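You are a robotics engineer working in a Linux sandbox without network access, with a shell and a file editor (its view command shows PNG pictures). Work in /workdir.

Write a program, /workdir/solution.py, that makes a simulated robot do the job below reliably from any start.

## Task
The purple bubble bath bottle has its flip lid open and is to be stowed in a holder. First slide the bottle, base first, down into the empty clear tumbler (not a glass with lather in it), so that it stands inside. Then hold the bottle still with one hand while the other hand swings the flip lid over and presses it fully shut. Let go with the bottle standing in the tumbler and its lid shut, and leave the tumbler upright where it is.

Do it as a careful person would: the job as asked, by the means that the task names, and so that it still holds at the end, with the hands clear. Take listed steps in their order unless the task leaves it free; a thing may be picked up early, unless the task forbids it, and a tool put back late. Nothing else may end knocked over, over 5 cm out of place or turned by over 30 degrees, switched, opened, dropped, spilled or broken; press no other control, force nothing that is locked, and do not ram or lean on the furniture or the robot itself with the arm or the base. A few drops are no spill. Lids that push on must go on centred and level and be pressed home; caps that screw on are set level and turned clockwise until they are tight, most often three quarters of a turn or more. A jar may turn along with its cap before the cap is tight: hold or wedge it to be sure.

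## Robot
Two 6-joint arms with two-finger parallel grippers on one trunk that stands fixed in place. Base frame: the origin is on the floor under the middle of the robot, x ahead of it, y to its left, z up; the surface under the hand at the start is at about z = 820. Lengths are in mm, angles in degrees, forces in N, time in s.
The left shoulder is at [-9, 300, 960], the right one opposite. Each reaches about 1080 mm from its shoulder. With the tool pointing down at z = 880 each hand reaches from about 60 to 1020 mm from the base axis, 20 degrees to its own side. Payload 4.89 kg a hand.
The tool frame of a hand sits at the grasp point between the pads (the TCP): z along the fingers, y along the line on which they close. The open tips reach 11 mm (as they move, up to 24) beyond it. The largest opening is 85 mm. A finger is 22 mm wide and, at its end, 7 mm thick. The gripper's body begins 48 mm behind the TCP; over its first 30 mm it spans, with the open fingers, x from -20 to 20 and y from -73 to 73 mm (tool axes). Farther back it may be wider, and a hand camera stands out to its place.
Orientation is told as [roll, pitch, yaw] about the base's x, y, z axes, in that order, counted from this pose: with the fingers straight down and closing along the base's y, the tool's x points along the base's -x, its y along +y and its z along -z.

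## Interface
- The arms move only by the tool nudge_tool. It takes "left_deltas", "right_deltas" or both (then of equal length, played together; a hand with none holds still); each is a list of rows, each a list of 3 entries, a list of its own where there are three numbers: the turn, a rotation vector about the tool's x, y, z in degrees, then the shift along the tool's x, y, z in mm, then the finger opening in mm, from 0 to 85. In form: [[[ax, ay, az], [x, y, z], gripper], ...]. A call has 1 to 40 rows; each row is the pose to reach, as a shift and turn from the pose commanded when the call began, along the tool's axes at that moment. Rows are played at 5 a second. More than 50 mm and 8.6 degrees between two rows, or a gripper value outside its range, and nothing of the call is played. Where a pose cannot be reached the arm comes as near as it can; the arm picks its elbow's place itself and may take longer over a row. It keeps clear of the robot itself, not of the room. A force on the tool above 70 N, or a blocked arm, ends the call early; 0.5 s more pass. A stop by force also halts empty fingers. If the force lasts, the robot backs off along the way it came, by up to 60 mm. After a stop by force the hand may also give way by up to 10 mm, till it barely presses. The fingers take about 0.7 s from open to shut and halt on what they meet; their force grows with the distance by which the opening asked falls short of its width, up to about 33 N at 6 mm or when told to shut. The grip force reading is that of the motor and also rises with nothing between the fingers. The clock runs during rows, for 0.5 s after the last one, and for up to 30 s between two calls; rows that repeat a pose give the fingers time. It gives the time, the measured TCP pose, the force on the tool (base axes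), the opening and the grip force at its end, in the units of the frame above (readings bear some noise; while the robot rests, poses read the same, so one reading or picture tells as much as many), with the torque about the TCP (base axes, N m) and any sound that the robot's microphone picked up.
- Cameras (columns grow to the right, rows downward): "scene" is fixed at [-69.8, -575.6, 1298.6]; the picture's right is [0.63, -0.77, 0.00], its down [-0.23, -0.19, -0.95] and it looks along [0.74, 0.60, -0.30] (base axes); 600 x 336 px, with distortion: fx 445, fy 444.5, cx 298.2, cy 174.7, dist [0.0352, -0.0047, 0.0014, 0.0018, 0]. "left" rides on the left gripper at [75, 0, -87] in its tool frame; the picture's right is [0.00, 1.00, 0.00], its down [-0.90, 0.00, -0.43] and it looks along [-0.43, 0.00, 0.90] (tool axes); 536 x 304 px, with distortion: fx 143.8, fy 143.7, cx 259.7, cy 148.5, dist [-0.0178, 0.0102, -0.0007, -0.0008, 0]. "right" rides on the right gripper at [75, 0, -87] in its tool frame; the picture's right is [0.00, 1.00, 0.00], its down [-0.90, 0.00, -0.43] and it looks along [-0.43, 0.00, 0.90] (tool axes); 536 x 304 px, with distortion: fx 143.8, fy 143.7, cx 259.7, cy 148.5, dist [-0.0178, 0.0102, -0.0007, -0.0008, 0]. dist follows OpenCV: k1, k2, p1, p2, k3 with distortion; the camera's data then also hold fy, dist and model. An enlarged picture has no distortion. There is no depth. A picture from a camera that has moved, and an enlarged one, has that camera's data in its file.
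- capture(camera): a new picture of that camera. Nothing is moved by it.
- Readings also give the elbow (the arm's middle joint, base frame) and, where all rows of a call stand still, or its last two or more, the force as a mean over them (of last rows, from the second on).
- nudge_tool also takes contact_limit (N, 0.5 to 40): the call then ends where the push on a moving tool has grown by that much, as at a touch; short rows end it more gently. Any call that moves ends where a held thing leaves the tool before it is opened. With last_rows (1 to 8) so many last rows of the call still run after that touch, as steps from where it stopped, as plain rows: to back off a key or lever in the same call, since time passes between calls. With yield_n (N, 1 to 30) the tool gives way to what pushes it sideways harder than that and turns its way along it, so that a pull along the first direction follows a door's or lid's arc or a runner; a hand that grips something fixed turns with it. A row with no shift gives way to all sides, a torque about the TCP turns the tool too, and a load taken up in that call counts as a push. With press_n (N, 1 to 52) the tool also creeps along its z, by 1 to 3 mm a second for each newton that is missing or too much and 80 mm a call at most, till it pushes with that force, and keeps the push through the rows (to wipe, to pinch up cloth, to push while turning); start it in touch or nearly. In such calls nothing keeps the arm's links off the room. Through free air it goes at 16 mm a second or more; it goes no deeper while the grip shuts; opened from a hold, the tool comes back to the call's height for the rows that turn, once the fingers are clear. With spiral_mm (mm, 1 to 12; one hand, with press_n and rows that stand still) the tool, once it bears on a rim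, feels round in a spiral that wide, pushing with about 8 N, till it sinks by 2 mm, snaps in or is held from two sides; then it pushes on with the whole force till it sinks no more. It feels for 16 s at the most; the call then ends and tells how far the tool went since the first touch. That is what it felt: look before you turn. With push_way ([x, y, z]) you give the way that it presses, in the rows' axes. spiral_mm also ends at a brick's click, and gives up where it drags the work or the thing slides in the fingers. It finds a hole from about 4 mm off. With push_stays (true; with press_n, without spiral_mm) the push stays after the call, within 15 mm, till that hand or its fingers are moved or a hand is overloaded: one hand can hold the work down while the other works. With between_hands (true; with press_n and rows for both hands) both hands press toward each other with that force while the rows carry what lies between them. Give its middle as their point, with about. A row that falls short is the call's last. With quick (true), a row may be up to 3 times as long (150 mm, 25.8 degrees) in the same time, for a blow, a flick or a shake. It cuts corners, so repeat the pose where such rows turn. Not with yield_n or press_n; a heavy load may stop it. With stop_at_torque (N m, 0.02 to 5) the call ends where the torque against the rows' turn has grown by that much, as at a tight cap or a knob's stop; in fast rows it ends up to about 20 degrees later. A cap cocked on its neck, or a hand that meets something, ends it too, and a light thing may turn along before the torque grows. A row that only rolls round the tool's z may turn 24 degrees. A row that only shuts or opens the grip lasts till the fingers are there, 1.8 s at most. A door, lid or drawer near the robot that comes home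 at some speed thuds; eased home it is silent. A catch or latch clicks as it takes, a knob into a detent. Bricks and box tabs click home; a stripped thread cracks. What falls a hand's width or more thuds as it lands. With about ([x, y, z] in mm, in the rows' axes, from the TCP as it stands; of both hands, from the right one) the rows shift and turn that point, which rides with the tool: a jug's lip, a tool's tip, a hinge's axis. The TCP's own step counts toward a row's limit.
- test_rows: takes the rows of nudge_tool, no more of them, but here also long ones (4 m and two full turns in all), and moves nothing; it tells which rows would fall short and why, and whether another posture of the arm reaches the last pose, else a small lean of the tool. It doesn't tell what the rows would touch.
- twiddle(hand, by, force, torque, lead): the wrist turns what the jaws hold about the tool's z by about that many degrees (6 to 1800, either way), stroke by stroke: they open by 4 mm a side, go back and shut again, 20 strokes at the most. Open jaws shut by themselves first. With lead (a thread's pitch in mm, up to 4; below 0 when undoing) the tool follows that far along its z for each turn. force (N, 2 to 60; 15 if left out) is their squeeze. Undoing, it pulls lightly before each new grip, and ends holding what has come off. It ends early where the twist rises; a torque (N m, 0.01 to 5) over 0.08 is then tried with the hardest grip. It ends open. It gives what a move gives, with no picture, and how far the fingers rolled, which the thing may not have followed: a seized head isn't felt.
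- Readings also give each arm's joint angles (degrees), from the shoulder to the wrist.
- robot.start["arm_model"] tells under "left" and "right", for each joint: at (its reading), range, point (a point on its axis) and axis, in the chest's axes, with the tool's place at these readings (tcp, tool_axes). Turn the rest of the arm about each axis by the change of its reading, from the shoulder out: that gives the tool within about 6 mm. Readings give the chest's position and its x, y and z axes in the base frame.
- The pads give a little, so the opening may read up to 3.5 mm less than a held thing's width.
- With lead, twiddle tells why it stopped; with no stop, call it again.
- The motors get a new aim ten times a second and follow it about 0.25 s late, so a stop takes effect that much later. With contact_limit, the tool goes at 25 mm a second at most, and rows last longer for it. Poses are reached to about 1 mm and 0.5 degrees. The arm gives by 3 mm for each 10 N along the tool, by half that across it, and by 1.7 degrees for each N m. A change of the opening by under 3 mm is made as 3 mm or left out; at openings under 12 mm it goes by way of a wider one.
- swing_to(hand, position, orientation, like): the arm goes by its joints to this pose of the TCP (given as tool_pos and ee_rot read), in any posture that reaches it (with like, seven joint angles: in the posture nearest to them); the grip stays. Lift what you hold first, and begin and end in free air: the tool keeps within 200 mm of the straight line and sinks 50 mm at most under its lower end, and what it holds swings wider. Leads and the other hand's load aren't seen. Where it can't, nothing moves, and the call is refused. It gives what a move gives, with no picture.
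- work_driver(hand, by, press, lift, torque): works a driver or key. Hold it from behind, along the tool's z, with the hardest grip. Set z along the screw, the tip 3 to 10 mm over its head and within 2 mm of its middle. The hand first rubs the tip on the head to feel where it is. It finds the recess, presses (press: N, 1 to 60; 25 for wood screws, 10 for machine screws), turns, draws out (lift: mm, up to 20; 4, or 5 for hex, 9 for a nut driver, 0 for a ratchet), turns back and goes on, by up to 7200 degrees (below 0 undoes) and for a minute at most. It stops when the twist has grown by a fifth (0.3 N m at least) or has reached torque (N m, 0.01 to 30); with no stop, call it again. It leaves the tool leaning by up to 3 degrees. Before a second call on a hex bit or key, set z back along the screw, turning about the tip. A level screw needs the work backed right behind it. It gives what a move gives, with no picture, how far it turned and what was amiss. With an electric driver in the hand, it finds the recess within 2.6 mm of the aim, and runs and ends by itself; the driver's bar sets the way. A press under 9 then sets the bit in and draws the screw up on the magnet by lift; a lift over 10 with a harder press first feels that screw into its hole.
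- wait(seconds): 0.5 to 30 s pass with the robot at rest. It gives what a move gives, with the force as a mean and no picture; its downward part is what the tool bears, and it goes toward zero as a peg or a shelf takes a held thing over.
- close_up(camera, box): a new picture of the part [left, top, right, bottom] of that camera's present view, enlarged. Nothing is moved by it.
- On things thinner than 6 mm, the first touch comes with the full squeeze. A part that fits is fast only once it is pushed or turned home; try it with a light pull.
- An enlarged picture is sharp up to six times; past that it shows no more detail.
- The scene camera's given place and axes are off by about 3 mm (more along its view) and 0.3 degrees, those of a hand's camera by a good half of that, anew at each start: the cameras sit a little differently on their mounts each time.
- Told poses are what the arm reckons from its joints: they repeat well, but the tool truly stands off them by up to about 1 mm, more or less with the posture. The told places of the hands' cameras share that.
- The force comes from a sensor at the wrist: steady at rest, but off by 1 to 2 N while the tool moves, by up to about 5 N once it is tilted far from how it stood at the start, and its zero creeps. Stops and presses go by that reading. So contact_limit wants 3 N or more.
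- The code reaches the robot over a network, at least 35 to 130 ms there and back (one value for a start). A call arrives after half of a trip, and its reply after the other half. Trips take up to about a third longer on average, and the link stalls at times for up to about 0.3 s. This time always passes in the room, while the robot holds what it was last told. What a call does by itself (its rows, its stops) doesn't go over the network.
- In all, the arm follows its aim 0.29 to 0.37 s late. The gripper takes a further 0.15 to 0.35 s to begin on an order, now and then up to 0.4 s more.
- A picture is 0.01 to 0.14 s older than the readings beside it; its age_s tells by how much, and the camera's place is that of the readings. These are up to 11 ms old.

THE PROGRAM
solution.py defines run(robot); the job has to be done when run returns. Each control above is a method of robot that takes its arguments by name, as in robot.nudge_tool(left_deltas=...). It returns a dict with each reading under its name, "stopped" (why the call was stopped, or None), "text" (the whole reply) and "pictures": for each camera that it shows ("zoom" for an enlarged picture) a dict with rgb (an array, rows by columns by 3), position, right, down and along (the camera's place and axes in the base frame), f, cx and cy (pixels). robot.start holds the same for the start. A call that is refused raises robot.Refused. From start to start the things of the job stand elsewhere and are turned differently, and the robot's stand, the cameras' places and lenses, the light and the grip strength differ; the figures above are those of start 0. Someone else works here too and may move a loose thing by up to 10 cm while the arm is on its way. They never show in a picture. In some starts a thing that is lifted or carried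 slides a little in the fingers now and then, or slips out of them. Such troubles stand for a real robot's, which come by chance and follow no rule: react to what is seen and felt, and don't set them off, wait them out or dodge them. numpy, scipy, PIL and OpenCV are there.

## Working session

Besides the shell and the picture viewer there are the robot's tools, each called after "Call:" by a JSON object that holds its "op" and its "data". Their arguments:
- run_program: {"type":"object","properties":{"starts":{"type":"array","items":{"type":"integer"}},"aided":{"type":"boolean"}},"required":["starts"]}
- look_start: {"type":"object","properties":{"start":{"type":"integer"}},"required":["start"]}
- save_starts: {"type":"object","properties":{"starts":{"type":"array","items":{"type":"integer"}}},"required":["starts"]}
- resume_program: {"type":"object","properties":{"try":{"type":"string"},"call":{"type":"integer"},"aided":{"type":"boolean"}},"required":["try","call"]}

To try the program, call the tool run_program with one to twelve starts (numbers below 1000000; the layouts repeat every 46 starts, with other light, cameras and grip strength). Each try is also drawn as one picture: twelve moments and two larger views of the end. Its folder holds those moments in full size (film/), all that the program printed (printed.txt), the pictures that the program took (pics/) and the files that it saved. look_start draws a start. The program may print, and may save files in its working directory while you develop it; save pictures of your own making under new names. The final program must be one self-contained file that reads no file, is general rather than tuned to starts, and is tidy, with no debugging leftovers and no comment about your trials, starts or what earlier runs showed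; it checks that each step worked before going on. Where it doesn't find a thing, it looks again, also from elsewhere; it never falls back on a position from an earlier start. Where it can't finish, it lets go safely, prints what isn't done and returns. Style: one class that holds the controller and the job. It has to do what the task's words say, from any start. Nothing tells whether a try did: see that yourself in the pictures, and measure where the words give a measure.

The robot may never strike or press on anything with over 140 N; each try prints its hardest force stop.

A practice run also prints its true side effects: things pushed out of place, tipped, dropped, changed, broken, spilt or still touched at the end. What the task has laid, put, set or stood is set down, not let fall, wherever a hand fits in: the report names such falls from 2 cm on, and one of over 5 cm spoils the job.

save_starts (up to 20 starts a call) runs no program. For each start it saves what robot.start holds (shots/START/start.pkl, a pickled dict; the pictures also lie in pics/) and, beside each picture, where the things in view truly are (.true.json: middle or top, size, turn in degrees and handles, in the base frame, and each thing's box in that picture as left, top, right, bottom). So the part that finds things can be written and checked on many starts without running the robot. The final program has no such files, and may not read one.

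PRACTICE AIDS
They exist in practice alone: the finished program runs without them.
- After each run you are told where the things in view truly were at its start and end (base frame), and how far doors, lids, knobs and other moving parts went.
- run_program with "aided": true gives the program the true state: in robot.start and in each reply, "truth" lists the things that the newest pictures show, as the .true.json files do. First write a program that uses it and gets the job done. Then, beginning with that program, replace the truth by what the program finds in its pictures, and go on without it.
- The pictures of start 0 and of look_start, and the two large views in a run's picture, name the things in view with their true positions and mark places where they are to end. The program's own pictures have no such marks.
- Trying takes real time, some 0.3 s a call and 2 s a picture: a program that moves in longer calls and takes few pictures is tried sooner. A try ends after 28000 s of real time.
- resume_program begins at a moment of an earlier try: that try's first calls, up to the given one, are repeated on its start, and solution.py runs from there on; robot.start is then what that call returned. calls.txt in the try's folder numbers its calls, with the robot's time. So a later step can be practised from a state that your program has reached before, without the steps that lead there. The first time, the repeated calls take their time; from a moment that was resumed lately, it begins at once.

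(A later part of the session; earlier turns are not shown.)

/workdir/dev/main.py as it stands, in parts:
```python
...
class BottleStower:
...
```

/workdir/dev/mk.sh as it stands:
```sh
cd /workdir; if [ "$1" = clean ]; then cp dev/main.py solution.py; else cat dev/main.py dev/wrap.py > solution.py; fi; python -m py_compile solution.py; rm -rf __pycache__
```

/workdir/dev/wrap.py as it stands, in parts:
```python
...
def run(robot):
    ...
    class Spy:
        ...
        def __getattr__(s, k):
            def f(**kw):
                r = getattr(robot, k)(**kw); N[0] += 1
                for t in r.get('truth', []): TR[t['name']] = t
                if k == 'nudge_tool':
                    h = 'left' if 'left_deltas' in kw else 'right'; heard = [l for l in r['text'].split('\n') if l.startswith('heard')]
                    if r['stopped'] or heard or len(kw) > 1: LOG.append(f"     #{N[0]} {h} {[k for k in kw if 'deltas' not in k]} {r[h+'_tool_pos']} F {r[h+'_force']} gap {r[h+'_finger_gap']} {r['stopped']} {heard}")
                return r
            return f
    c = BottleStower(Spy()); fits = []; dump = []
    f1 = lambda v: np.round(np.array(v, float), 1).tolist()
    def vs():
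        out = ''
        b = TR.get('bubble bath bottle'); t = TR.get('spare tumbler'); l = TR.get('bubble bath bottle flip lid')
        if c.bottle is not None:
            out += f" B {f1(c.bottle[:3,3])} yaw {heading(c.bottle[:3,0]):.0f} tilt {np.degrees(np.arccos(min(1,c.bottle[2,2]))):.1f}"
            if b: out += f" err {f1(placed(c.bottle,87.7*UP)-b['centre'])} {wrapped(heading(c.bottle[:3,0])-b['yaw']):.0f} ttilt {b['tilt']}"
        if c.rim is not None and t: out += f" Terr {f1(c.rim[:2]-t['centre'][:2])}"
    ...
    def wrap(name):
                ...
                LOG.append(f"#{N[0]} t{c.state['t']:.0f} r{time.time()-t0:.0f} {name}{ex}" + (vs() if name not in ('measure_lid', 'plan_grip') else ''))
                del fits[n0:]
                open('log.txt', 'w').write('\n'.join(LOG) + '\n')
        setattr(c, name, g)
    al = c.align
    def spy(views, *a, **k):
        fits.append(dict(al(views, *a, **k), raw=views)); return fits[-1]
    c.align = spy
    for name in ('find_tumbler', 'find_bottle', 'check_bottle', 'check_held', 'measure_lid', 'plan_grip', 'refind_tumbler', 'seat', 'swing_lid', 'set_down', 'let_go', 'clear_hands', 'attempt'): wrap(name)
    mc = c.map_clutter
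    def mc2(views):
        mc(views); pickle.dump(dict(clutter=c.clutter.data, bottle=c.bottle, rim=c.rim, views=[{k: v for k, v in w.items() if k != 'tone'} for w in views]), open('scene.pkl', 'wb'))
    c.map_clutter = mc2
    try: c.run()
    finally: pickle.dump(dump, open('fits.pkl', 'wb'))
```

```bash
cd /workdir && grep -h plan_grip runs/017_start{0,10,32}/log.txt runs/016*/log.txt; cut -c1-210 runs/017_start10/log.txt; python dev/diag.py 017_start10 | grep -v "'IK', 'IK', 'IK', 'IK'"
```

```text
#44 t68 r179 plan_grip left bearing 0 dip 22 cost 6.4
#45 t84 r230 plan_grip right bearing 90 dip 22 cost 13.5
#44 t68 r179 plan_grip left bearing 0 dip 22 cost 2.5
#44 t65 r178 plan_grip left bearing 0 dip 35 cost 5.6
#39 t42 r102 find_tumbler m /0.59 /0.59 /0.22 /0.20 /0.24 /0.23 Terr [-3.9, -0.8] lid 110/110
#39 t42 r133 find_bottle m 0.05 0.05 0.07 0.05 0.05 0.04 0.03 0.03 0.08 B [901.5, 62.4, 819.1] yaw -51 tilt 0.4 err [-1.0, 1.1, -1.2] 3 ttilt 0 Terr [-3.9, -0.8] lid 110/110
#45 t84 r229 check_bottle m 0.46 0.30 B [902.6, 63.2, 818.8] yaw -54 tilt 0.4 err [0.1, 2.0, -1.5] -0 ttilt 0 Terr [-3.9, -0.8] lid 110/110
#45 t84 r229 measure_lid -> 110.0 24 24 15 17 15 19 28 33 35 41 41 52 35 29 19 16
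#45 t84 r230 plan_grip right bearing 90 dip 22 cost 13.5
#52 t100 r264 check_bottle m 0.52 B [903.7, 62.7, 818.5] yaw -55 tilt 0.4 err [1.3, 1.7, -1.8] -1 ttilt 0 Terr [-3.9, -0.8] lid 110/110
#56 t103 r272 check_bottle m 0.55 B [902.0, 61.3, 818.6] yaw -54 tilt 0.3 err [-0.6, 0.4, -1.7] 0 ttilt 0 Terr [-3.9, -0.8] lid 110/110
#60 t105 r280 check_bottle m 0.58 B [901.3, 61.1, 818.7] yaw -55 tilt 0.2 err [-1.5, 0.3, -1.6] -1 ttilt 0 Terr [-3.9, -0.8] lid 110/110
#65 t111 r295 check_held m 0.61 0.52 0.17 0.61 B [901.0, 61.1, 929.5] yaw -54 tilt 0.6 err [-2.0, 0.1, 0.2] -0 ttilt 0 Terr [-3.9, -0.8] lid 110/110 grip [1.5, -3.3, 105.4] gap 65.9
#71 t124 r328 check_held m 0.55 0.55 0.18 0.56/0.64 B [838.9, -52.4, 968.4] yaw -40 tilt 0.1 err [-1.9, -0.5, 1.1] -4 ttilt 0 Terr [-3.9, -0.8] lid 110/110 grip [1.9, -3.6, 104.3] gap 65.9
#75 t126 r336 check_held m 0.54 0.52 0.20 0.54/0.71 B [843.1, -51.1, 924.5] yaw -39 tilt 0.3 err [-1.1, 0.3, 0.2] -3 ttilt 0 Terr [-0.4, 0.8] lid 110/110 grip [1.4, -4.1, 104.8] gap 65.9
     #76 right ['contact_limit'] [841.3, -54.9, 967.5] F [-0.7, 0.0, -5.4] gap 65.9 stopped in row 15 (right hand): the force on the tool changed by as much as was asked; the commanded pose now lies on the row'
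#79 t131 r347 check_held m 0.47 0.48 0.26 0.49/0.69 B [842.1, -51.4, 862.2] yaw -38 tilt 0.5 err [-1.2, -0.0, -0.1] -2 ttilt 0 Terr [-0.4, 0.6] lid 110/110 grip [1.2, -4.1, 105.3] gap 65.9
     #80 right ['press_n', 'push_way', 'about'] [841.4, -54.5, 964.1] F [-2.9, 1.1, 16.5] gap 65.9 None []
     #81 right ['press_n', 'push_way', 'about'] [841.2, -55.1, 962.7] F [-2.6, 1.5, 14.6] gap 65.9 None []
     #82 right ['press_n', 'push_way', 'about'] [841.3, -55.2, 961.8] F [-2.4, 1.8, 17.2] gap 65.9 None []
     #83 right ['press_n', 'push_way', 'about'] [840.7, -55.1, 961.0] F [-1.4, 1.6, 16.9] gap 65.9 None []
#83 t149 r387 seat B [843.4, -50.7, 855.8] yaw -38 tilt 0.6 err [-1.5, -0.1, 0.5] -2 ttilt 0 Terr [-1.2, -0.5] lid 110/110 grip [1.2, -4.1, 105.3] gap 65.9
#86 t149 r390 check_held m 0.50 0.45 0.25 0.49 B [843.3, -51.4, 855.8] yaw -39 tilt 0.6 err [-1.2, 0.4, 0.5] -3 ttilt 0 Terr [-1.2, -0.5] lid 110/110 grip [1.3, -4.9, 105.2] gap 65.9
#86 t149 r390 measure_lid -> 110.0 28 27 23 20 23 26 29 34 39 43 51 66 39 28 25 26
#90 t151 r400 check_held m 0.49 0.38 0.26 0.48 B [844.1, -50.6, 855.7] yaw -36 tilt 0.5 err [-0.7, 0.6, 0.3] 0 ttilt 0 Terr [-1.2, -0.5] lid 110/110 grip [0.8, -5.4, 105.1] gap 65.9
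     #93 left ['contact_limit'] [836.1, -43.7, 1064.8] F [2.6, -0.2, 3.0] gap 0.0 stopped in row 6 (left hand): the force on the tool changed by as much as was asked; the commanded pose now lies on the row's li
     #94 left ['press_n', 'push_way'] [835.9, -42.8, 1064.4] F [3.9, -1.0, 15.9] gap 0.0 None []
#96 t166 r436 swing_lid B [844.1, -50.6, 855.7] yaw -36 tilt 0.5 err [-0.7, 1.6, 0.3] 0 ttilt 0 Terr [-1.2, 0.5] lid 0/-0 grip [0.8, -5.4, 105.1] gap 65.9
#99 t166 r440 check_held m 0.44 0.44 0.19 0.43 B [843.0, -52.0, 854.9] yaw -39 tilt 0.6 err [-1.0, 0.9, -0.4] -3 ttilt 0 Terr [-1.2, 0.5] lid 0/-0 grip [1.4, -4.7, 105.5] gap 65.9
#99 t166 r440 measure_lid -> 0.0 52 30 21 27 22 13 12 11 18 28 20 15 9 12 17 16
#101 t171 r450 let_go B [843.0, -52.0, 854.9] yaw -39 tilt 0.6 err [-1.0, 0.9, -0.4] -3 ttilt 0 Terr [-1.2, 0.5] lid 0/-0
#104 t171 r454 check_bottle m 0.44 B [842.7, -52.1, 854.2] yaw -39 tilt 0.7 err [-1.0, 1.0, -1.1] -3 ttilt 0 Terr [-1.2, 0.5] lid 0/-0
#104 t171 r454 measure_lid -> 0.0 44 19 15 21 17 10 9 8 15 23 22 19 15 15 15 17
#106 t182 r471 clear_hands B [842.7, -52.1, 854.2] yaw -39 tilt 0.7 err [-1.0, 1.0, -1.1] -3 ttilt 0 Terr [-1.2, 0.5] lid 0/-0
#106 t182 r471 attempt B [842.7, -52.1, 854.2] yaw -39 tilt 0.7 err [-1.0, 1.0, -1.1] -3 ttilt 0 Terr [-1.2, 0.5] lid 0/-0
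[[ 6.3000e-01  7.7000e-01  1.0000e-02  9.0151e+02]
 [-7.7000e-01  6.3000e-01 -0.0000e+00  6.2350e+01]
 [-1.0000e-02 -0.0000e+00  1.0000e+00  8.1908e+02]
 [ 0.0000e+00  0.0000e+00  0.0000e+00  1.0000e+00]] [839.12682305 -52.79644935 911.43959447  38.41095264]
left 0 10 -51 ['cnt 15 lee 125 clut -34@[800, 192, 952]', 'cnt 32 lee 74 clut -17@[760, 152, 952]', 'cnt 93 lee 60 clut 19@[584, 480, 944]', 'cnt 93 lee 123 clut -2@[816, 160, 968]']
left 0 22 -51 ['cnt 63 lee 129 clut -25@[808, 184, 976]', 'cnt 93 lee 89 clut -11@[776, 160, 992]', 'cnt 93 lee 76 clut 40@[784, 200, 976]', 'cnt 93 lee 126 clut 5@[816, 160, 976]']
left 0 35 -51 ['cnt 92 lee 137 clut -10@[816, 168, 920]', 'cnt 93 lee 110 clut -3@[784, 200, 976]', 'cnt 93 lee 103 clut 58@[768, 184, 992]', 'cnt 93 lee 133 clut 31@[816, 160, 976]']
left 0 46 -51 ['cnt 93 lee 145 clut -11@[816, 168, 944]', 'cnt 93 lee 122 clut 13@[784, 200, 976]', 'cnt 93 lee 116 clut 73@[776, 184, 992]', 'cnt 93 lee 141 clut 39@[920, 112, 992]']
left 90 10 39 ['cnt 21 lee 210 clut 16@[872, 72, 920]', 'cnt 43 lee 203 clut 54@[904, -56, 896]', 'IK', 'cnt 93 lee 210 clut 32@[912, 56, 1024]']
left 90 22 39 ['cnt 63 lee 211 clut 16@[872, 72, 928]', 'cnt 93 lee 205 clut 52@[864, 64, 960]', 'cnt 93 lee 203 clut 90@[864, 64, 992]', 'cnt 93 lee 211 clut 32@[912, 56, 1024]']
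left 90 35 40 ['cnt 91 lee 213 clut 12@[864, 64, 968]', 'cnt 93 lee 208 clut 43@[864, 64, 984]', 'cnt 93 lee 207 clut 88@[864, 64, 992]', 'cnt 93 lee 213 clut 33@[912, 56, 1024]']
left 90 46 40 ['cnt 93 lee 215 clut 2@[864, 64, 976]', 'cnt 93 lee 211 clut 32@[864, 64, 992]', 'cnt 93 lee 210 clut 80@[864, 64, 992]', 'cnt 93 lee 215 clut 33@[912, 56, 1024]']
right 90 10 39 ['cnt 12 lee 214 clut 16@[872, 72, 920]', 'cnt 28 lee 185 clut 54@[904, -56, 896]', 'cnt 93 lee 170 clut 86@[864, 64, 992]', 'cnt 93 lee 206 clut 32@[912, 56, 1024]']
right 90 22 39 ['cnt 63 lee 212 clut 16@[872, 72, 928]', 'cnt 93 lee 182 clut 52@[864, 64, 960]', 'cnt 93 lee 166 clut 90@[864, 64, 992]', 'cnt 93 lee 202 clut 32@[912, 56, 1024]']
right 90 35 40 ['cnt 91 lee 212 clut 12@[864, 64, 968]', 'cnt 93 lee 183 clut 43@[864, 64, 984]', 'cnt 93 lee 169 clut 88@[864, 64, 992]', 'cnt 93 lee 203 clut 33@[912, 56, 1024]']
right 90 46 40 ['cnt 93 lee 216 clut 2@[864, 64, 976]', 'cnt 93 lee 188 clut 32@[864, 64, 992]', 'cnt 93 lee 178 clut 80@[864, 64, 992]', 'cnt 93 lee 208 clut 33@[912, 56, 1024]']
```

```bash
cd /workdir && sed -i "s/for name in ('find_tumbler', 'find_bottle'/for name in ('take_hold', 'find_tumbler', 'find_bottle'/" dev/wrap.py && python - <<'E'
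s=open('/workdir/dev/wrap.py').read()
s=s.replace("""cost {c.plan_cost:.1f}\"""","""cost {c.plan_cost:.1f} allow {c.allowance}\"""")
s=s.replace("""{r['stopped']} {heard}\")""","""{(r['stopped'] or '')[:75]} {heard}\")""")
s=s.replace("""open('scene.pkl', 'wb'))""","""open('scene.pkl' if N[0] < 60 else f'scene{N[0]}.pkl', 'wb'))""")
s=s.replace("""            def f(**kw):
                r = getattr(robot, k)(**kw); N[0] += 1
                for t in r.get('truth', []): TR[t['name']] = t
""","""            def f(**kw):
                r = getattr(robot, k)(**kw); N[0] += 1
                for t in r.get('truth', []):
                    o = TR.get(t['name']); TR[t['name']] = t
                    if o and 'size' in t and (t['name'] != 'bubble bath bottle' or not CC[0].holder) and np.linalg.norm(np.subtract(o['centre'], t['centre'])) > 4: LOG.append(f"  !! #{N[0]} {t['name']} {o['centre']} {o['yaw']} -> {t['centre']} {t['yaw']} tilt {t['tilt']}")
""")
s=s.replace("""    c = BottleStower(Spy()); fits""","""    CC = []; c = BottleStower(Spy()); CC.append(c); fits""")
s=s.replace("""if o and 'size' in t and""","""if o and CC and 'size' in t and""")
open('/workdir/dev/wrap.py','w').write(s)
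E
sh dev/mk.sh
```

```text
(no output)
```

Call:
{"op": "run_program", "data": {"starts": [24,28,1,2,3,4,5,6,7,8,9,11], "aided": true}}

```text
start 24: the program ran to its end; ended at 186 s after 111 calls; force stops 0; side effects: none; picture: runs/018_start24/film.png
truly, at the start (base frame, mm): bubble bath bottle middle [836.0, 35.0, 908.0], turned 166.0 degrees; spare tumbler middle [853.0, 202.0, 866.0], turned 167.0 degrees; bubble bath bottle flip lid middle [829.0, 6.0, 1014.0], turned to 110.0 degrees (shut 0.0, open 150.0); wall cabinet mirror door middle [762.0, 634.0, 1429.0], turned to 0.0 degrees (shut 0.0, open 105.0)
truly, at the end (base frame, mm): bubble bath bottle middle [856.0, 199.0, 942.0], turned 156.0 degrees; spare tumbler middle [850.0, 202.0, 866.0], turned 164.0 degrees; bubble bath bottle flip lid middle [862.0, 196.0, 1034.0], turned to -0.0 degrees (shut 0.0, open 150.0)
truly, parts that move: bubble bath bottle flip lid turns from 0 (shut) to 150 (open) degrees: 110 at the start, -0 to 110.3 on the way, -0 at the end; wall cabinet mirror door turns from 0 (shut) to 105 (open) degrees: 0 at the start, 0 to 0 on the way, 0 at the end; dish soap pump slides from 0 (shut) to 15 (open) mm: -0 at the start, -0 to -0 on the way, -0 at the end; top right drawer slides from 0 (shut) to 380 (open) mm: 0 at the start, 0 to 0 on the way, 0 at the end; brown hair clip wing turns from 0 (shut) to 50 (open) degrees: -0 at the start, -0 to -0 on the way, -0 at the end; top left drawer slides from 0 (shut) to 380 (open) mm: 0 at the start, 0 to 0 on the way, 0 at the end
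Done: the bottle stands in the tumbler with its lid shut.

start 28: the program ran to its end; ended at 193 s after 113 calls; force stops 0; side effects: none; picture: runs/018_start28/film.png
truly, at the start (base frame, mm): bubble bath bottle middle [979.0, 183.0, 908.0], turned 167.0 degrees; spare tumbler middle [665.0, -93.0, 866.0], turned 126.0 degrees; bubble bath bottle flip lid middle [973.0, 154.0, 1014.0], turned to 110.0 degrees (shut 0.0, open 150.0); white lid middle [834.0, -205.0, 1030.0], turned -105.0 degrees; water bottle middle [834.0, -205.0, 926.0], turned -105.0 degrees; wall cabinet mirror door middle [727.0, 598.0, 1429.0], turned to 0.0 degrees (shut 0.0, open 105.0); dish soap pump middle [934.0, -229.0, 991.0], slid to -0.0 (shut 0.0, open 15.0)
truly, at the end (base frame, mm): bubble bath bottle middle [662.0, -94.0, 943.0], turned 134.0 degrees; spare tumbler middle [663.0, -94.0, 866.0], turned 126.0 degrees; bubble bath bottle flip lid middle [661.0, -95.0, 1036.0], turned to -0.0 degrees (shut 0.0, open 150.0)
truly, parts that move: bubble bath bottle flip lid turns from 0 (shut) to 150 (open) degrees: 110 at the start, -0 to 110.3 on the way, -0 at the end; wall cabinet mirror door turns from 0 (shut) to 105 (open) degrees: 0 at the start, 0 to 0 on the way, 0 at the end; dish soap pump slides from 0 (shut) to 15 (open) mm: -0 at the start, -0 to -0 on the way, -0 at the end; top left drawer slides from 0 (shut) to 380 (open) mm: 0 at the start, 0 to 0 on the way, 0 at the end; hair dryer switch slides from 0 (shut) to 22 (open) mm: -0 at the start, -0 to -0 on the way, -0 at the end; top right drawer slides from 0 (shut) to 380 (open) mm: 0 at the start, 0 to 0 on the way, 0 at the end; brown hair clip wing turns from 0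 (shut) to 50 (open) degrees: -0 at the start, -0 to -0 on the way, -0 at the end
Done: the bottle stands in the tumbler with its lid shut.

start 1: the program ran to its end; ended at 537 s after 291 calls; force stops 0; side effects: none; picture: runs/018_start1/film.png
truly, at the start (base frame, mm): bubble bath bottle middle [825.0, 131.0, 908.0], turned -149.0 degrees; spare tumbler middle [559.0, -97.0, 866.0], turned -137.0 degrees; bubble bath bottle flip lid middle [840.0, 105.0, 1014.0], turned to 110.0 degrees (shut 0.0, open 150.0); lid middle [819.0, 241.0, 964.0], turned -135.0 degrees; deodorant can middle [819.0, 241.0, 897.0], turned -135.0 degrees
truly, at the end (base frame, mm): bubble bath bottle middle [879.0, 121.0, 841.0], turned -36.0 degrees; spare tumbler middle [559.0, -97.0, 866.0], turned -137.0 degrees; bubble bath bottle flip lid middle [935.0, 198.0, 840.0], turned to 7.4 degrees (shut 0.0, open 150.0)
truly, parts that move: bubble bath bottle flip lid turns from 0 (shut) to 150 (open) degrees: 110 at the start, 7.4 to 110.1 on the way, 7.4 at the end; wall cabinet mirror door turns from 0 (shut) to 105 (open) degrees: 0 at the start, 0 to 0 on the way, 0 at the end; dish soap pump slides from 0 (shut) to 15 (open) mm: -0 at the start, -0 to -0 on the way, -0 at the end; top right drawer slides from 0 (shut) to 380 (open) mm: 0 at the start, 0 to 0 on the way, 0 at the end; top left drawer slides from 0 (shut) to 380 (open) mm: 0 at the start, 0 to 0 on the way, 0 at the end; brown hair clip wing turns from 0 (shut) to 50 (open) degrees: -0 at the start, -0 to -0 on the way, -0 at the end
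Setback: the right arm was stopped: stopped in row 6 (right hand): the held thing left the tool; the commanded pose is now the measured one.
Setback: there is no room to take hold of the bottle.
Setback: there is no room to take hold of the bottle.
Setback: there is no room to take hold of the bottle.
Setback: there is no room to take hold of the bottle.
Setback: there is no room to take hold of the bottle.
Not done: the bottle is not known to stand in the tumbler.
Not done: the lid is not known to be pressed shut.

start 2: the program ran to its end; ended at 562 s after 292 calls; force stops 0; side effects: none; picture: runs/018_start2/film.png
truly, at the start (base frame, mm): bubble bath bottle middle [759.0, -57.0, 908.0], turned 3.0 degrees; spare tumbler middle [508.0, -223.0, 866.0], turned -145.0 degrees; bubble bath bottle flip lid middle [757.0, -27.0, 1014.0], turned to 110.0 degrees (shut 0.0, open 150.0); white lid middle [870.0, -170.0, 1030.0], turned -105.0 degrees; water bottle middle [870.0, -170.0, 926.0], turned -105.0 degrees; lid middle [742.0, 64.0, 964.0], turned -135.0 degrees
truly, at the end (base frame, mm): bubble bath bottle middle [833.0, -39.0, 841.0], turned -108.0 degrees; spare tumbler middle [508.0, -223.0, 866.0], turned -145.0 degrees; bubble bath bottle flip lid middle [921.0, -68.0, 841.0], turned to 0.0 degrees (shut 0.0, open 150.0)
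truly, parts that move: bubble bath bottle flip lid turns from 0 (shut) to 150 (open) degrees: 110 at the start, 0 to 110 on the way, 0 at the end; wall cabinet mirror door turns from 0 (shut) to 105 (open) degrees: 0 at the start, 0 to 0 on the way, 0 at the end; dish soap pump slides from 0 (shut) to 15 (open) mm: -0 at the start, -0 to -0 on the way, -0 at the end; top right drawer slides from 0 (shut) to 380 (open) mm: 0 at the start, 0 to 0 on the way, 0 at the end; brown hair clip wing turns from 0 (shut) to 50 (open) degrees: -0 at the start, -0 to -0 on the way, -0 at the end
Setback: the left arm was stopped: stopped in row 5 (left hand): the held thing left the tool; the commanded pose is now the measured one.
Setback: there is no room to take hold of the bottle.
Setback: there is no room to take hold of the bottle.
Setback: there is no room to take hold of the bottle.
Setback: there is no room to take hold of the bottle.
Setback: there is no room to take hold of the bottle.
Not done: the bottle is not known to stand in the tumbler.
Not done: the lid is not known to be pressed shut.

start 3: the program ran to its end; ended at 203 s after 128 calls; force stops 0; side effects: none; picture: runs/018_start3/film.png
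truly, at the start (base frame, mm): bubble bath bottle middle [794.0, 241.0, 908.0], turned -134.0 degrees; spare tumbler middle [513.0, -125.0, 866.0], turned -165.0 degrees; bubble bath bottle flip lid middle [815.0, 220.0, 1014.0], turned to 110.0 degrees (shut 0.0, open 150.0)
truly, at the end (base frame, mm): bubble bath bottle middle [514.0, -127.0, 945.0], turned -170.0 degrees; spare tumbler middle [512.0, -125.0, 866.0], turned -162.0 degrees; bubble bath bottle flip lid middle [516.0, -128.0, 1037.0], turned to -0.0 degrees (shut 0.0, open 150.0)
truly, parts that move: bubble bath bottle flip lid turns from 0 (shut) to 150 (open) degrees: 110 at the start, -0 to 110.8 on the way, -0 at the end; wall cabinet mirror door turns from 0 (shut) to 105 (open) degrees: 0 at the start, 0 to 0 on the way, 0 at the end; dish soap pump slides from 0 (shut) to 15 (open) mm: -0 at the start, -0 to -0 on the way, -0 at the end; top right drawer slides from 0 (shut) to 380 (open) mm: 0 at the start, 0 to 0 on the way, 0 at the end; top left drawer slides from 0 (shut) to 380 (open) mm: 0 at the start, 0 to 0 on the way, 0 at the end
Setback: the right arm has no free way.
Setback: the right arm has no free way.
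Done: the bottle stands in the tumbler with its lid shut.

start 4: the program ran to its end; ended at 179 s after 111 calls; force stops 0; side effects: none; picture: runs/018_start4/film.png
truly, at the start (base frame, mm): bubble bath bottle middle [689.0, -155.0, 908.0], turned 141.0 degrees; spare tumbler middle [390.0, -420.0, 866.0], turned 16.0 degrees; bubble bath bottle flip lid middle [670.0, -178.0, 1014.0], turned to 110.0 degrees (shut 0.0, open 150.0)
truly, at the end (base frame, mm): bubble bath bottle middle [390.0, -420.0, 943.0], turned 109.0 degrees; spare tumbler middle [390.0, -420.0, 866.0], turned 15.0 degrees; bubble bath bottle flip lid middle [391.0, -420.0, 1036.0], turned to -0.0 degrees (shut 0.0, open 150.0)
truly, parts that move: bubble bath bottle flip lid turns from 0 (shut) to 150 (open) degrees: 110 at the start, -0 to 110.3 on the way, -0 at the end; wall cabinet mirror door turns from 0 (shut) to 105 (open) degrees: 0 at the start, 0 to 0 on the way, 0 at the end; dish soap pump slides from 0 (shut) to 15 (open) mm: -0 at the start, -0 to -0 on the way, -0 at the end; top right drawer slides from 0 (shut) to 380 (open) mm: 0 at the start, 0 to 0 on the way, 0 at the end; brown hair clip wing turns from 0 (shut) to 50 (open) degrees: -0 at the start, -0 to -0 on the way, -0 at the end; tap lever turns from 0 (shut) to 25 (open) degrees: -0 at the start, -0 to -0 on the way, -0 at the end; drain stopper turns from 0 (shut) to 90 (open) degrees: 90 at the start, 90 to 90 on the way, 90 at the end
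Done: the bottle stands in the tumbler with its lid shut.

start 5: the program ran to its end; ended at 194 s after 114 calls; force stops 0; side effects: none; picture: runs/018_start5/film.png
truly, at the start (base frame, mm): bubble bath bottle middle [372.0, 472.0, 908.0], turned -45.0 degrees; spare tumbler middle [354.0, 284.0, 866.0], turned -100.0 degrees; bubble bath bottle flip lid middle [393.0, 493.0, 1014.0], turned to 110.0 degrees (shut 0.0, open 150.0); lid middle [395.0, 750.0, 964.0], turned -90.0 degrees; white lid middle [685.0, 495.0, 1030.0], turned -60.0 degrees; deodorant can middle [395.0, 750.0, 897.0], turned -90.0 degrees; water bottle middle [685.0, 495.0, 926.0], turned -60.0 degrees
truly, at the end (base frame, mm): bubble bath bottle middle [351.0, 283.0, 942.0], turned -108.0 degrees; spare tumbler middle [353.0, 284.0, 866.0], turned -100.0 degrees; bubble bath bottle flip lid middle [348.0, 281.0, 1035.0], turned to -0.0 degrees (shut 0.0, open 150.0)
truly, parts that move: bubble bath bottle flip lid turns from 0 (shut) to 150 (open) degrees: 110 at the start, -0 to 110.5 on the way, -0 at the end; dish soap pump slides from 0 (shut) to 15 (open) mm: -0 at the start, -0 to -0 on the way, -0 at the end; foam soap pump slides from 0 (shut) to 15 (open) mm: -0 at the start, -0 to -0 on the way, -0 at the end; tap lever turns from 0 (shut) to 25 (open) degrees: -0 at the start, -0 to -0 on the way, -0 at the end; temperature lever turns from -45 (shut) to 45 (open) degrees: -3 at the start, -3 to -3 on the way, -3 at the end; socket lid turns from 0 (shut) to 100 (open) degrees: -0 at the start, -0 to -0 on the way, -0 at the end; top right drawer slides from 0 (shut) to 380 (open) mm: 0 at the start, 0 to 0 on the way, 0 at the end
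Done: the bottle stands in the tumbler with its lid shut.

start 6: the program ran to its end; ended at 188 s after 109 calls; force stops 0; side effects: none; picture: runs/018_start6/film.png
truly, at the start (base frame, mm): bubble bath bottle middle [840.0, 58.0, 908.0], turned 127.0 degrees; spare tumbler middle [510.0, -112.0, 866.0], turned 122.0 degrees; bubble bath bottle flip lid middle [816.0, 40.0, 1014.0], turned to 110.0 degrees (shut 0.0, open 150.0); white lid middle [834.0, -205.0, 1030.0], turned -105.0 degrees; water bottle middle [834.0, -205.0, 926.0], turned -105.0 degrees
truly, at the end (base frame, mm): bubble bath bottle middle [509.0, -114.0, 942.0], turned 131.0 degrees; spare tumbler middle [509.0, -113.0, 866.0], turned 123.0 degrees; bubble bath bottle flip lid middle [508.0, -114.0, 1035.0], turned to -0.0 degrees (shut 0.0, open 150.0)
truly, parts that move: bubble bath bottle flip lid turns from 0 (shut) to 150 (open) degrees: 110 at the start, -0 to 110.3 on the way, -0 at the end; wall cabinet mirror door turns from 0 (shut) to 105 (open) degrees: 0 at the start, 0 to 0 on the way, 0 at the end; dish soap pump slides from 0 (shut) to 15 (open) mm: -0 at the start, -0 to -0 on the way, -0 at the end; top right drawer slides from 0 (shut) to 380 (open) mm: 0 at the start, 0 to 0 on the way, 0 at the end; top left drawer slides from 0 (shut) to 380 (open) mm: 0 at the start, 0 to 0 on the way, 0 at the end
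Done: the bottle stands in the tumbler with its lid shut.

start 7: the program ran to its end; ended at 188 s after 116 calls; force stops 0; side effects: none; picture: runs/018_start7/film.png
truly, at the start (base frame, mm): bubble bath bottle middle [572.0, -279.0, 908.0], turned 37.0 degrees; spare tumbler middle [522.0, -158.0, 866.0], turned -153.0 degrees; bubble bath bottle flip lid middle [554.0, -255.0, 1014.0], turned to 110.0 degrees (shut 0.0, open 150.0)
truly, at the end (base frame, mm): bubble bath bottle middle [523.0, -158.0, 943.0], turned 12.0 degrees; spare tumbler middle [522.0, -158.0, 866.0], turned -152.0 degrees; bubble bath bottle flip lid middle [524.0, -158.0, 1036.0], turned to -0.0 degrees (shut 0.0, open 150.0)
truly, parts that move: bubble bath bottle flip lid turns from 0 (shut) to 150 (open) degrees: 110 at the start, -0 to 110.3 on the way, -0 at the end; wall cabinet mirror door turns from 0 (shut) to 105 (open) degrees: 0 at the start, 0 to 0 on the way, 0 at the end; dish soap pump slides from 0 (shut) to 15 (open) mm: -0 at the start, -0 to -0 on the way, -0 at the end; top right drawer slides from 0 (shut) to 380 (open) mm: 0 at the start, 0 to 0 on the way, 0 at the end; brown hair clip wing turns from 0 (shut) to 50 (open) degrees: -0 at the start, -0 to -0 on the way, -0 at the end
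Done: the bottle stands in the tumbler with its lid shut.

start 8: the program ran to its end; ended at 182 s after 110 calls; force stops 0; side effects: none; picture: runs/018_start8/film.png
truly, at the start (base frame, mm): bubble bath bottle middle [573.0, 330.0, 908.0], turned -177.0 degrees; spare tumbler middle [430.0, 405.0, 866.0], turned -159.0 degrees; bubble bath bottle flip lid middle [575.0, 300.0, 1014.0], turned to 110.0 degrees (shut 0.0, open 150.0); white lid middle [685.0, 495.0, 1030.0], turned -60.0 degrees; lid middle [430.0, 661.0, 964.0], turned -90.0 degrees; deodorant can middle [430.0, 661.0, 897.0], turned -90.0 degrees; water bottle middle [685.0, 495.0, 926.0], turned -60.0 degrees; dish soap pump middle [773.0, 549.0, 991.0], slid to -0.0 (shut 0.0, open 15.0); paper bag middle [672.0, 697.0, 881.0]; dish soap bottle middle [775.0, 555.0, 889.0], turned -70.0 degrees; face cloth middle [677.0, 694.0, 833.0], its own corners [[618.0, 756.0, 825.0], [614.0, 747.0, 830.0], [599.0, 737.0, 832.0], [620.0, 756.0, 840.0]], 28% lying open
truly, at the end (base frame, mm): bubble bath bottle middle [429.0, 404.0, 943.0], turned -121.0 degrees; spare tumbler middle [430.0, 405.0, 866.0], turned -158.0 degrees; bubble bath bottle flip lid middle [428.0, 403.0, 1036.0], turned to -0.0 degrees (shut 0.0, open 150.0)
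truly, parts that move: bubble bath bottle flip lid turns from 0 (shut) to 150 (open) degrees: 110 at the start, -0 to 110.3 on the way, -0 at the end; dish soap pump slides from 0 (shut) to 15 (open) mm: -0 at the start, -0 to -0 on the way, -0 at the end; foam soap pump slides from 0 (shut) to 15 (open) mm: -0 at the start, -0 to -0 on the way, -0 at the end; tap lever turns from 0 (shut) to 25 (open) degrees: -0 at the start, -0 to -0 on the way, -0 at the end; temperature lever turns from -45 (shut) to 45 (open) degrees: -3 at the start, -3 to -3 on the way, -3 at the end; socket lid turns from 0 (shut) to 100 (open) degrees: -0 at the start, -0 to -0 on the way, -0 at the end; brown hair clip wing turns from 0 (shut) to 50 (open) degrees: -0 at the start, -0 to -0 on the way, -0 at the end
Done: the bottle stands in the tumbler with its lid shut.

start 9: the program ran to its end; ended at 182 s after 110 calls; force stops 0; side effects: none; picture: runs/018_start9/film.png
truly, at the start (base frame, mm): bubble bath bottle middle [644.0, -35.0, 908.0], turned 163.0 degrees; spare tumbler middle [537.0, -283.0, 866.0], turned 93.0 degrees; bubble bath bottle flip lid middle [635.0, -63.0, 1014.0], turned to 110.0 degrees (shut 0.0, open 150.0); white lid middle [834.0, -205.0, 1030.0], turned -105.0 degrees; lid middle [705.0, 26.0, 964.0], turned -135.0 degrees
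truly, at the end (base frame, mm): bubble bath bottle middle [535.0, -282.0, 944.0], turned 122.0 degrees; spare tumbler middle [537.0, -284.0, 866.0], turned 90.0 degrees; bubble bath bottle flip lid middle [533.0, -281.0, 1036.0], turned to -0.0 degrees (shut 0.0, open 150.0)
truly, parts that move: bubble bath bottle flip lid turns from 0 (shut) to 150 (open) degrees: 110 at the start, -0 to 110.3 on the way, -0 at the end; wall cabinet mirror door turns from 0 (shut) to 105 (open) degrees: 0 at the start, 0 to 0 on the way, 0 at the end; dish soap pump slides from 0 (shut) to 15 (open) mm: -0 at the start, -0 to -0 on the way, -0 at the end; top right drawer slides from 0 (shut) to 380 (open) mm: 0 at the start, 0 to 0 on the way, 0 at the end
Done: the bottle stands in the tumbler with its lid shut.

start 11: the program ran to its end; ended at 194 s after 113 calls; force stops 0; side effects: none; picture: runs/018_start11/film.png
truly, at the start (base frame, mm): bubble bath bottle middle [687.0, -68.0, 908.0], turned -124.0 degrees; spare tumbler middle [405.0, -274.0, 866.0], turned -71.0 degrees; bubble bath bottle flip lid middle [712.0, -84.0, 1014.0], turned to 110.0 degrees (shut 0.0, open 150.0); white lid middle [870.0, -170.0, 1030.0], turned -105.0 degrees
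truly, at the end (base frame, mm): bubble bath bottle middle [403.0, -274.0, 943.0], turned 145.0 degrees; spare tumbler middle [405.0, -275.0, 866.0], turned -69.0 degrees; bubble bath bottle flip lid middle [402.0, -273.0, 1036.0], turned to -0.0 degrees (shut 0.0, open 150.0)
truly, parts that move: bubble bath bottle flip lid turns from 0 (shut) to 150 (open) degrees: 110 at the start, -0 to 110.3 on the way, -0 at the end; wall cabinet mirror door turns from 0 (shut) to 105 (open) degrees: 0 at the start, 0 to 0 on the way, 0 at the end; dish soap pump slides from 0 (shut) to 15 (open) mm: -0 at the start, -0 to -0 on the way, -0 at the end; top right drawer slides from 0 (shut) to 380 (open) mm: 0 at the start, 0 to 0 on the way, 0 at the end; brown hair clip wing turns from 0 (shut) to 50 (open) degrees: -0 at the start, -0 to -0 on the way, -0 at the end
Done: the bottle stands in the tumbler with its lid shut.
```

```bash
cd /workdir; for s in 1 2; do echo == $s; cut -c1-200 runs/018_start$s/log.txt | head -19; done; echo == 3;  cut -c1-200 runs/018_start3/log.txt | head -14; grep -h '!!' runs/018_*/log.txt
```

```text
== 1
#39 t42 r97 find_tumbler m /0.61 /0.61 /0.21 /0.13 /0.23 /0.21 Terr [-4.2, -2.3] lid 110/110
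#39 t42 r104 find_bottle m 0.28 0.29 0.24 0.18 0.46 0.47 0.27 0.22 0.46 B [827.1, 128.1, 819.0] yaw -148 tilt 0.2 err [1.9, -3.0, -1.3] 1 ttilt 0 Terr [-4.2, -2.3] lid 110/110
#45 t71 r209 check_bottle m 0.55 0.40 B [827.2, 130.3, 819.0] yaw -148 tilt 0.1 err [2.1, -0.7, -1.3] 1 ttilt 0 Terr [-4.2, -2.3] lid 110/110
#45 t71 r209 measure_lid -> 110.0 21 11 16 15 13 14 13 18 25 27 35 46 38 23 21 15
#45 t71 r216 plan_grip right bearing 180 dip 35 cost 2.4 allow 0
#53 t91 r251 check_bottle m 0.64 B [827.5, 129.2, 818.8] yaw -148 tilt 0.1 err [2.4, -1.9, -1.5] 1 ttilt 0 Terr [-4.2, -2.3] lid 110/110
#57 t94 r257 check_bottle m 0.63 B [828.6, 131.0, 818.4] yaw -148 tilt 0.2 err [3.6, -0.3, -1.9] 1 ttilt 0 Terr [-4.2, -2.3] lid 110/110
#61 t96 r263 check_bottle m 0.60 B [827.8, 130.4, 818.3] yaw -148 tilt 0.1 err [2.9, -0.7, -2.0] 1 ttilt 0 Terr [-4.2, -2.3] lid 110/110
#62 t99 r267 take_hold B [827.8, 130.4, 818.3] yaw -148 tilt 0.1 err [1.9, 0.3, -2.0] 1 ttilt 1 Terr [-4.2, -2.3] lid 110/110 grip [3.9, -0.1, 108.1] gap 40.8
#66 t101 r277 check_held m 0.60 0.60 0.18 0.60 B [829.1, 130.7, 928.1] yaw -148 tilt 1.1 err [2.1, -1.1, -1.2] 1 ttilt 1 Terr [-4.2, -2.3] lid 110/110 grip [3.4, -1.6, 108.0] gap 40.8
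     #68 right [] [724.2, 55.2, 1050.7] F [-0.8, 0.4, -3.2] gap 0.0 stopped in row 6 (right hand): the held thing left the tool; the commanded  []
#68 t108 r290 attempt B [728.4, 57.2, 942.7] yaw -155 tilt 1.1 err [-149.0, -67.4, 189.4] -119 ttilt 90 Terr [-4.2, -2.3] lid 110/8 grip [3.4, -1.6, 108.0] gap 0.0
#71 t116 r307 clear_hands Terr [-4.2, -2.3] lid 110/7
#105 t153 r393 find_tumbler m /0.65 /0.64 /0.11 /0.13 /0.13 Terr [-3.2, -2.4] lid 110/7
#105 t153 r407 find_bottle m 0.09 0.07 0.11 0.09 0.11 0.45 0.09 0.54 0.56 B [833.7, 45.0, 833.9] yaw -36 tilt 91.2 err [6.7, -5.4, -9.0] -0 ttilt 90 Terr [-3.2, -2.4] lid 110/7
#111 t191 r483 check_bottle m 0.53 0.47 B [829.1, 49.5, 841.3] yaw -36 tilt 90.5 err [1.9, -0.7, -0.5] -0 ttilt 90 Terr [-3.2, -2.4] lid 110/7
#111 t191 r483 measure_lid -> 15.0 33 33 29 27 24 20 21 21 18 18 18 21 19 20 20 18
#111 t191 r483 plan_grip
#111 t191 r483 take_hold B [829.1, 49.5, 841.3] yaw -36 tilt 90.5 err [1.9, -0.7, -0.5] -0 ttilt 90 Terr [-3.2, -2.4] lid 15/7
== 2
#39 t44 r104 find_tumbler m /0.60 /0.61 /0.22 /0.18 /0.16 Terr [-2.0, -1.7] lid 110/110
#39 t44 r110 find_bottle m 0.43 0.43 0.20 0.34 0.35 0.36 0.18 0.43 0.44 B [763.6, -56.9, 819.1] yaw 5 tilt 0.7 err [3.6, -0.1, -1.2] 2 ttilt 0 Terr [-2.0, -1.7] lid 110/110
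#44 t70 r203 check_bottle m 0.64 0.41 B [761.7, -57.3, 819.4] yaw 3 tilt 0.5 err [1.8, -0.3, -0.9] 0 ttilt 0 Terr [-2.0, -1.7] lid 110/110
#44 t70 r204 measure_lid -> 110.0 24 16 17 17 13 15 19 20 21 25 36 55 33 30 22 20
#44 t70 r213 plan_grip left bearing 0 dip 22 cost 2.0 allow 0
#52 t93 r250 check_bottle m 0.59 B [760.5, -57.2, 819.7] yaw 3 tilt 0.6 err [0.6, -0.1, -0.6] 0 ttilt 0 Terr [-2.0, -1.7] lid 110/110
#56 t96 r258 check_bottle m 0.58 B [759.2, -57.3, 819.8] yaw 4 tilt 0.5 err [-0.5, -0.3, -0.5] 1 ttilt 0 Terr [-2.0, -1.7] lid 110/110
#60 t98 r264 check_bottle m 0.55 B [758.9, -57.1, 819.9] yaw 4 tilt 0.4 err [-0.7, -0.1, -0.4] 1 ttilt 0 Terr [-2.0, -1.7] lid 110/110
#61 t101 r268 take_hold B [758.9, -57.1, 819.9] yaw 4 tilt 0.4 err [-0.7, -0.1, -0.4] 1 ttilt 0 Terr [-2.0, -1.7] lid 110/110 grip [-4.6, -0.3, 107.3] gap 40.9
#65 t103 r278 check_held m 0.18 0.24 0.49 0.50 B [744.5, -36.4, 870.3] yaw -0 tilt 8.4 err [0.9, 0.5, 1.0] 1 ttilt 9 Terr [-2.0, -1.7] lid 110/71 grip [-3.3, -0.1, 168.2] gap 39.5
  !! #67 white lid [870.0, -170.0, 1030.0] -105.0 -> [874.0, -178.0, 1031.0] -105.0 tilt 2
  !! #67 water bottle [870.0, -170.0, 926.0] -105.0 -> [872.0, -174.0, 927.0] -105.0 tilt 2
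     #67 left [] [704.4, -117.2, 1061.2] F [0.5, 0.9, -0.4] gap 0.0 stopped in row 5 (left hand): the held thing left the tool; the commanded p []
#67 t111 r299 attempt B [701.1, -100.3, 893.9] yaw -17 tilt 6.5 err [-131.5, -74.6, 134.0] 88 ttilt 90 Terr [-2.0, -1.7] lid 110/56 grip [-3.3, -0.1, 168.2] gap 0.0
  !! #68 bubble bath bottle [836.0, -35.0, 847.0] -105.0 -> [833.0, -39.0, 841.0] -108.0 tilt 90
  !! #68 white lid [874.0, -178.0, 1031.0] -105.0 -> [870.0, -170.0, 1030.0] -105.0 tilt 0
  !! #68 water bottle [872.0, -174.0, 927.0] -105.0 -> [870.0, -170.0, 926.0] -105.0 tilt 0
     #68 left [] [703.7, -116.8, 1130.3] F [0.2, 0.9, -0.5] gap 0.0  ['heard: click']
#70 t119 r335 clear_hands Terr [-2.0, -1.7] lid 110/0
== 3
#39 t43 r105 find_tumbler m /0.54 /0.51 /0.27 /0.16 Terr [-4.1, -2.9] lid 110/110
#39 t43 r111 find_bottle m 0.28 0.31 0.23 0.15 0.42 0.42 0.43 0.16 0.43 B [795.1, 238.8, 818.9] yaw -135 tilt 0.3 err [1.6, -2.1, -1.4] -1 ttilt 0 Terr [-4.1, -2.9] lid 110/110
#45 t72 r223 check_bottle m 0.58 0.40 B [793.6, 239.4, 819.0] yaw -132 tilt 0.2 err [-0.1, -1.5, -1.3] 2 ttilt 0 Terr [-4.1, -2.9] lid 110/110
#45 t72 r223 measure_lid -> 110.0 24 17 16 18 19 18 28 29 36 41 42 55 46 39 31 21
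#45 t72 r229 plan_grip right bearing 180 dip 35 cost 1.8 allow 0
#53 t92 r265 check_bottle m 0.57 B [794.0, 240.0, 819.0] yaw -133 tilt 0.2 err [0.3, -1.0, -1.3] 1 ttilt 0 Terr [-4.1, -2.9] lid 110/110
#57 t94 r271 check_bottle m 0.57 B [794.2, 240.4, 819.0] yaw -133 tilt 0.1 err [0.4, -0.5, -1.3] 1 ttilt 0 Terr [-4.1, -2.9] lid 110/110
#61 t97 r278 check_bottle m 0.51 B [793.4, 240.0, 819.2] yaw -133 tilt 0.1 err [-0.4, -1.0, -1.1] 1 ttilt 0 Terr [-4.1, -2.9] lid 110/110
#62 t100 r283 take_hold B [793.4, 240.0, 819.2] yaw -133 tilt 0.1 err [-0.4, -1.0, -1.1] 1 ttilt 0 Terr [-4.1, -2.9] lid 110/110 grip [3.4, 0.0, 108.0] gap 40.8
#66 t102 r292 check_held m 0.28 0.55 0.55 0.54 B [794.7, 240.1, 897.2] yaw -134 tilt 0.3 err [0.1, -1.1, -0.1] 1 ttilt 0 Terr [-4.1, -2.9] lid 110/110 grip [4.2, -0.7, 139.6] gap 41.2
#73 t119 r333 check_held m 0.52 0.51 0.16 0.52/0.61 B [510.2, -128.3, 967.4] yaw -169 tilt 0.7 err [-0.5, -0.5, 1.1] -0 ttilt 1 Terr [-4.1, -2.9] lid 110/111 grip [4.3, -0.1, 138.3] gap 41.2
#77 t122 r342 check_held m 0.52 0.51 0.16 0.52/0.73 B [511.4, -125.6, 925.4] yaw -170 tilt 0.5 err [-1.1, -1.2, 1.1] -1 ttilt 1 Terr [-1.2, -1.4] lid 110/111 grip [3.9, -0.1, 138.5] gap 41.2
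     #78 right ['contact_limit'] [507.8, -127.3, 1002.4] F [-0.2, -0.6, -3.8] gap 41.2 stopped in row 15 (right hand): the force on the tool changed by as much as []
#81 t126 r354 check_held m 0.46 0.43 0.16 0.45/0.73 B [511.6, -125.8, 863.5] yaw -168 tilt 0.8 err [-1.2, -1.1, 0.1] 1 ttilt 1 Terr [-1.0, -1.4] lid 110/111 grip [3.9, -1.4, 138.9] gap 41.2
  !! #67 white lid [870.0, -170.0, 1030.0] -105.0 -> [874.0, -178.0, 1031.0] -105.0 tilt 2
  !! #67 water bottle [870.0, -170.0, 926.0] -105.0 -> [872.0, -174.0, 927.0] -105.0 tilt 2
  !! #68 bubble bath bottle [836.0, -35.0, 847.0] -105.0 -> [833.0, -39.0, 841.0] -108.0 tilt 90
  !! #68 white lid [874.0, -178.0, 1031.0] -105.0 -> [870.0, -170.0, 1030.0] -105.0 tilt 0
  !! #68 water bottle [872.0, -174.0, 927.0] -105.0 -> [870.0, -170.0, 926.0] -105.0 tilt 0
  !! #102 bubble bath bottle [852.0, 201.0, 942.0] 156.0 -> [856.0, 199.0, 942.0] 156.0 tilt 4
  !! #33 glass [786.0, -341.0, 857.0] -80.0 -> [785.0, -483.0, 862.0] -90.0 tilt 0
  !! #34 glass [785.0, -483.0, 862.0] -90.0 -> [786.0, -341.0, 857.0] -80.0 tilt 0
  !! #34 glass [786.0, -341.0, 857.0] -80.0 -> [785.0, -483.0, 862.0] -90.0 tilt 0
  !! #35 glass [785.0, -483.0, 862.0] -90.0 -> [786.0, -341.0, 857.0] -80.0 tilt 0
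  !! #35 glass [786.0, -341.0, 857.0] -80.0 -> [785.0, -483.0, 862.0] -90.0 tilt 0
  !! #36 glass [785.0, -483.0, 862.0] -90.0 -> [786.0, -341.0, 857.0] -80.0 tilt 0
  !! #36 glass [786.0, -341.0, 857.0] -80.0 -> [785.0, -483.0, 862.0] -90.0 tilt 0
  !! #33 glass [786.0, -341.0, 857.0] -80.0 -> [784.0, -483.0, 862.0] -90.0 tilt 0
  !! #34 glass [784.0, -483.0, 862.0] -90.0 -> [786.0, -341.0, 857.0] -80.0 tilt 0
  !! #34 glass [786.0, -341.0, 857.0] -80.0 -> [784.0, -483.0, 862.0] -90.0 tilt 0
  !! #35 glass [784.0, -483.0, 862.0] -90.0 -> [786.0, -341.0, 857.0] -80.0 tilt 0
  !! #35 glass [786.0, -341.0, 857.0] -80.0 -> [784.0, -483.0, 862.0] -90.0 tilt 0
  !! #36 glass [784.0, -483.0, 862.0] -90.0 -> [786.0, -341.0, 857.0] -80.0 tilt 0
  !! #36 glass [786.0, -341.0, 857.0] -80.0 -> [784.0, -483.0, 862.0] -90.0 tilt 0
```

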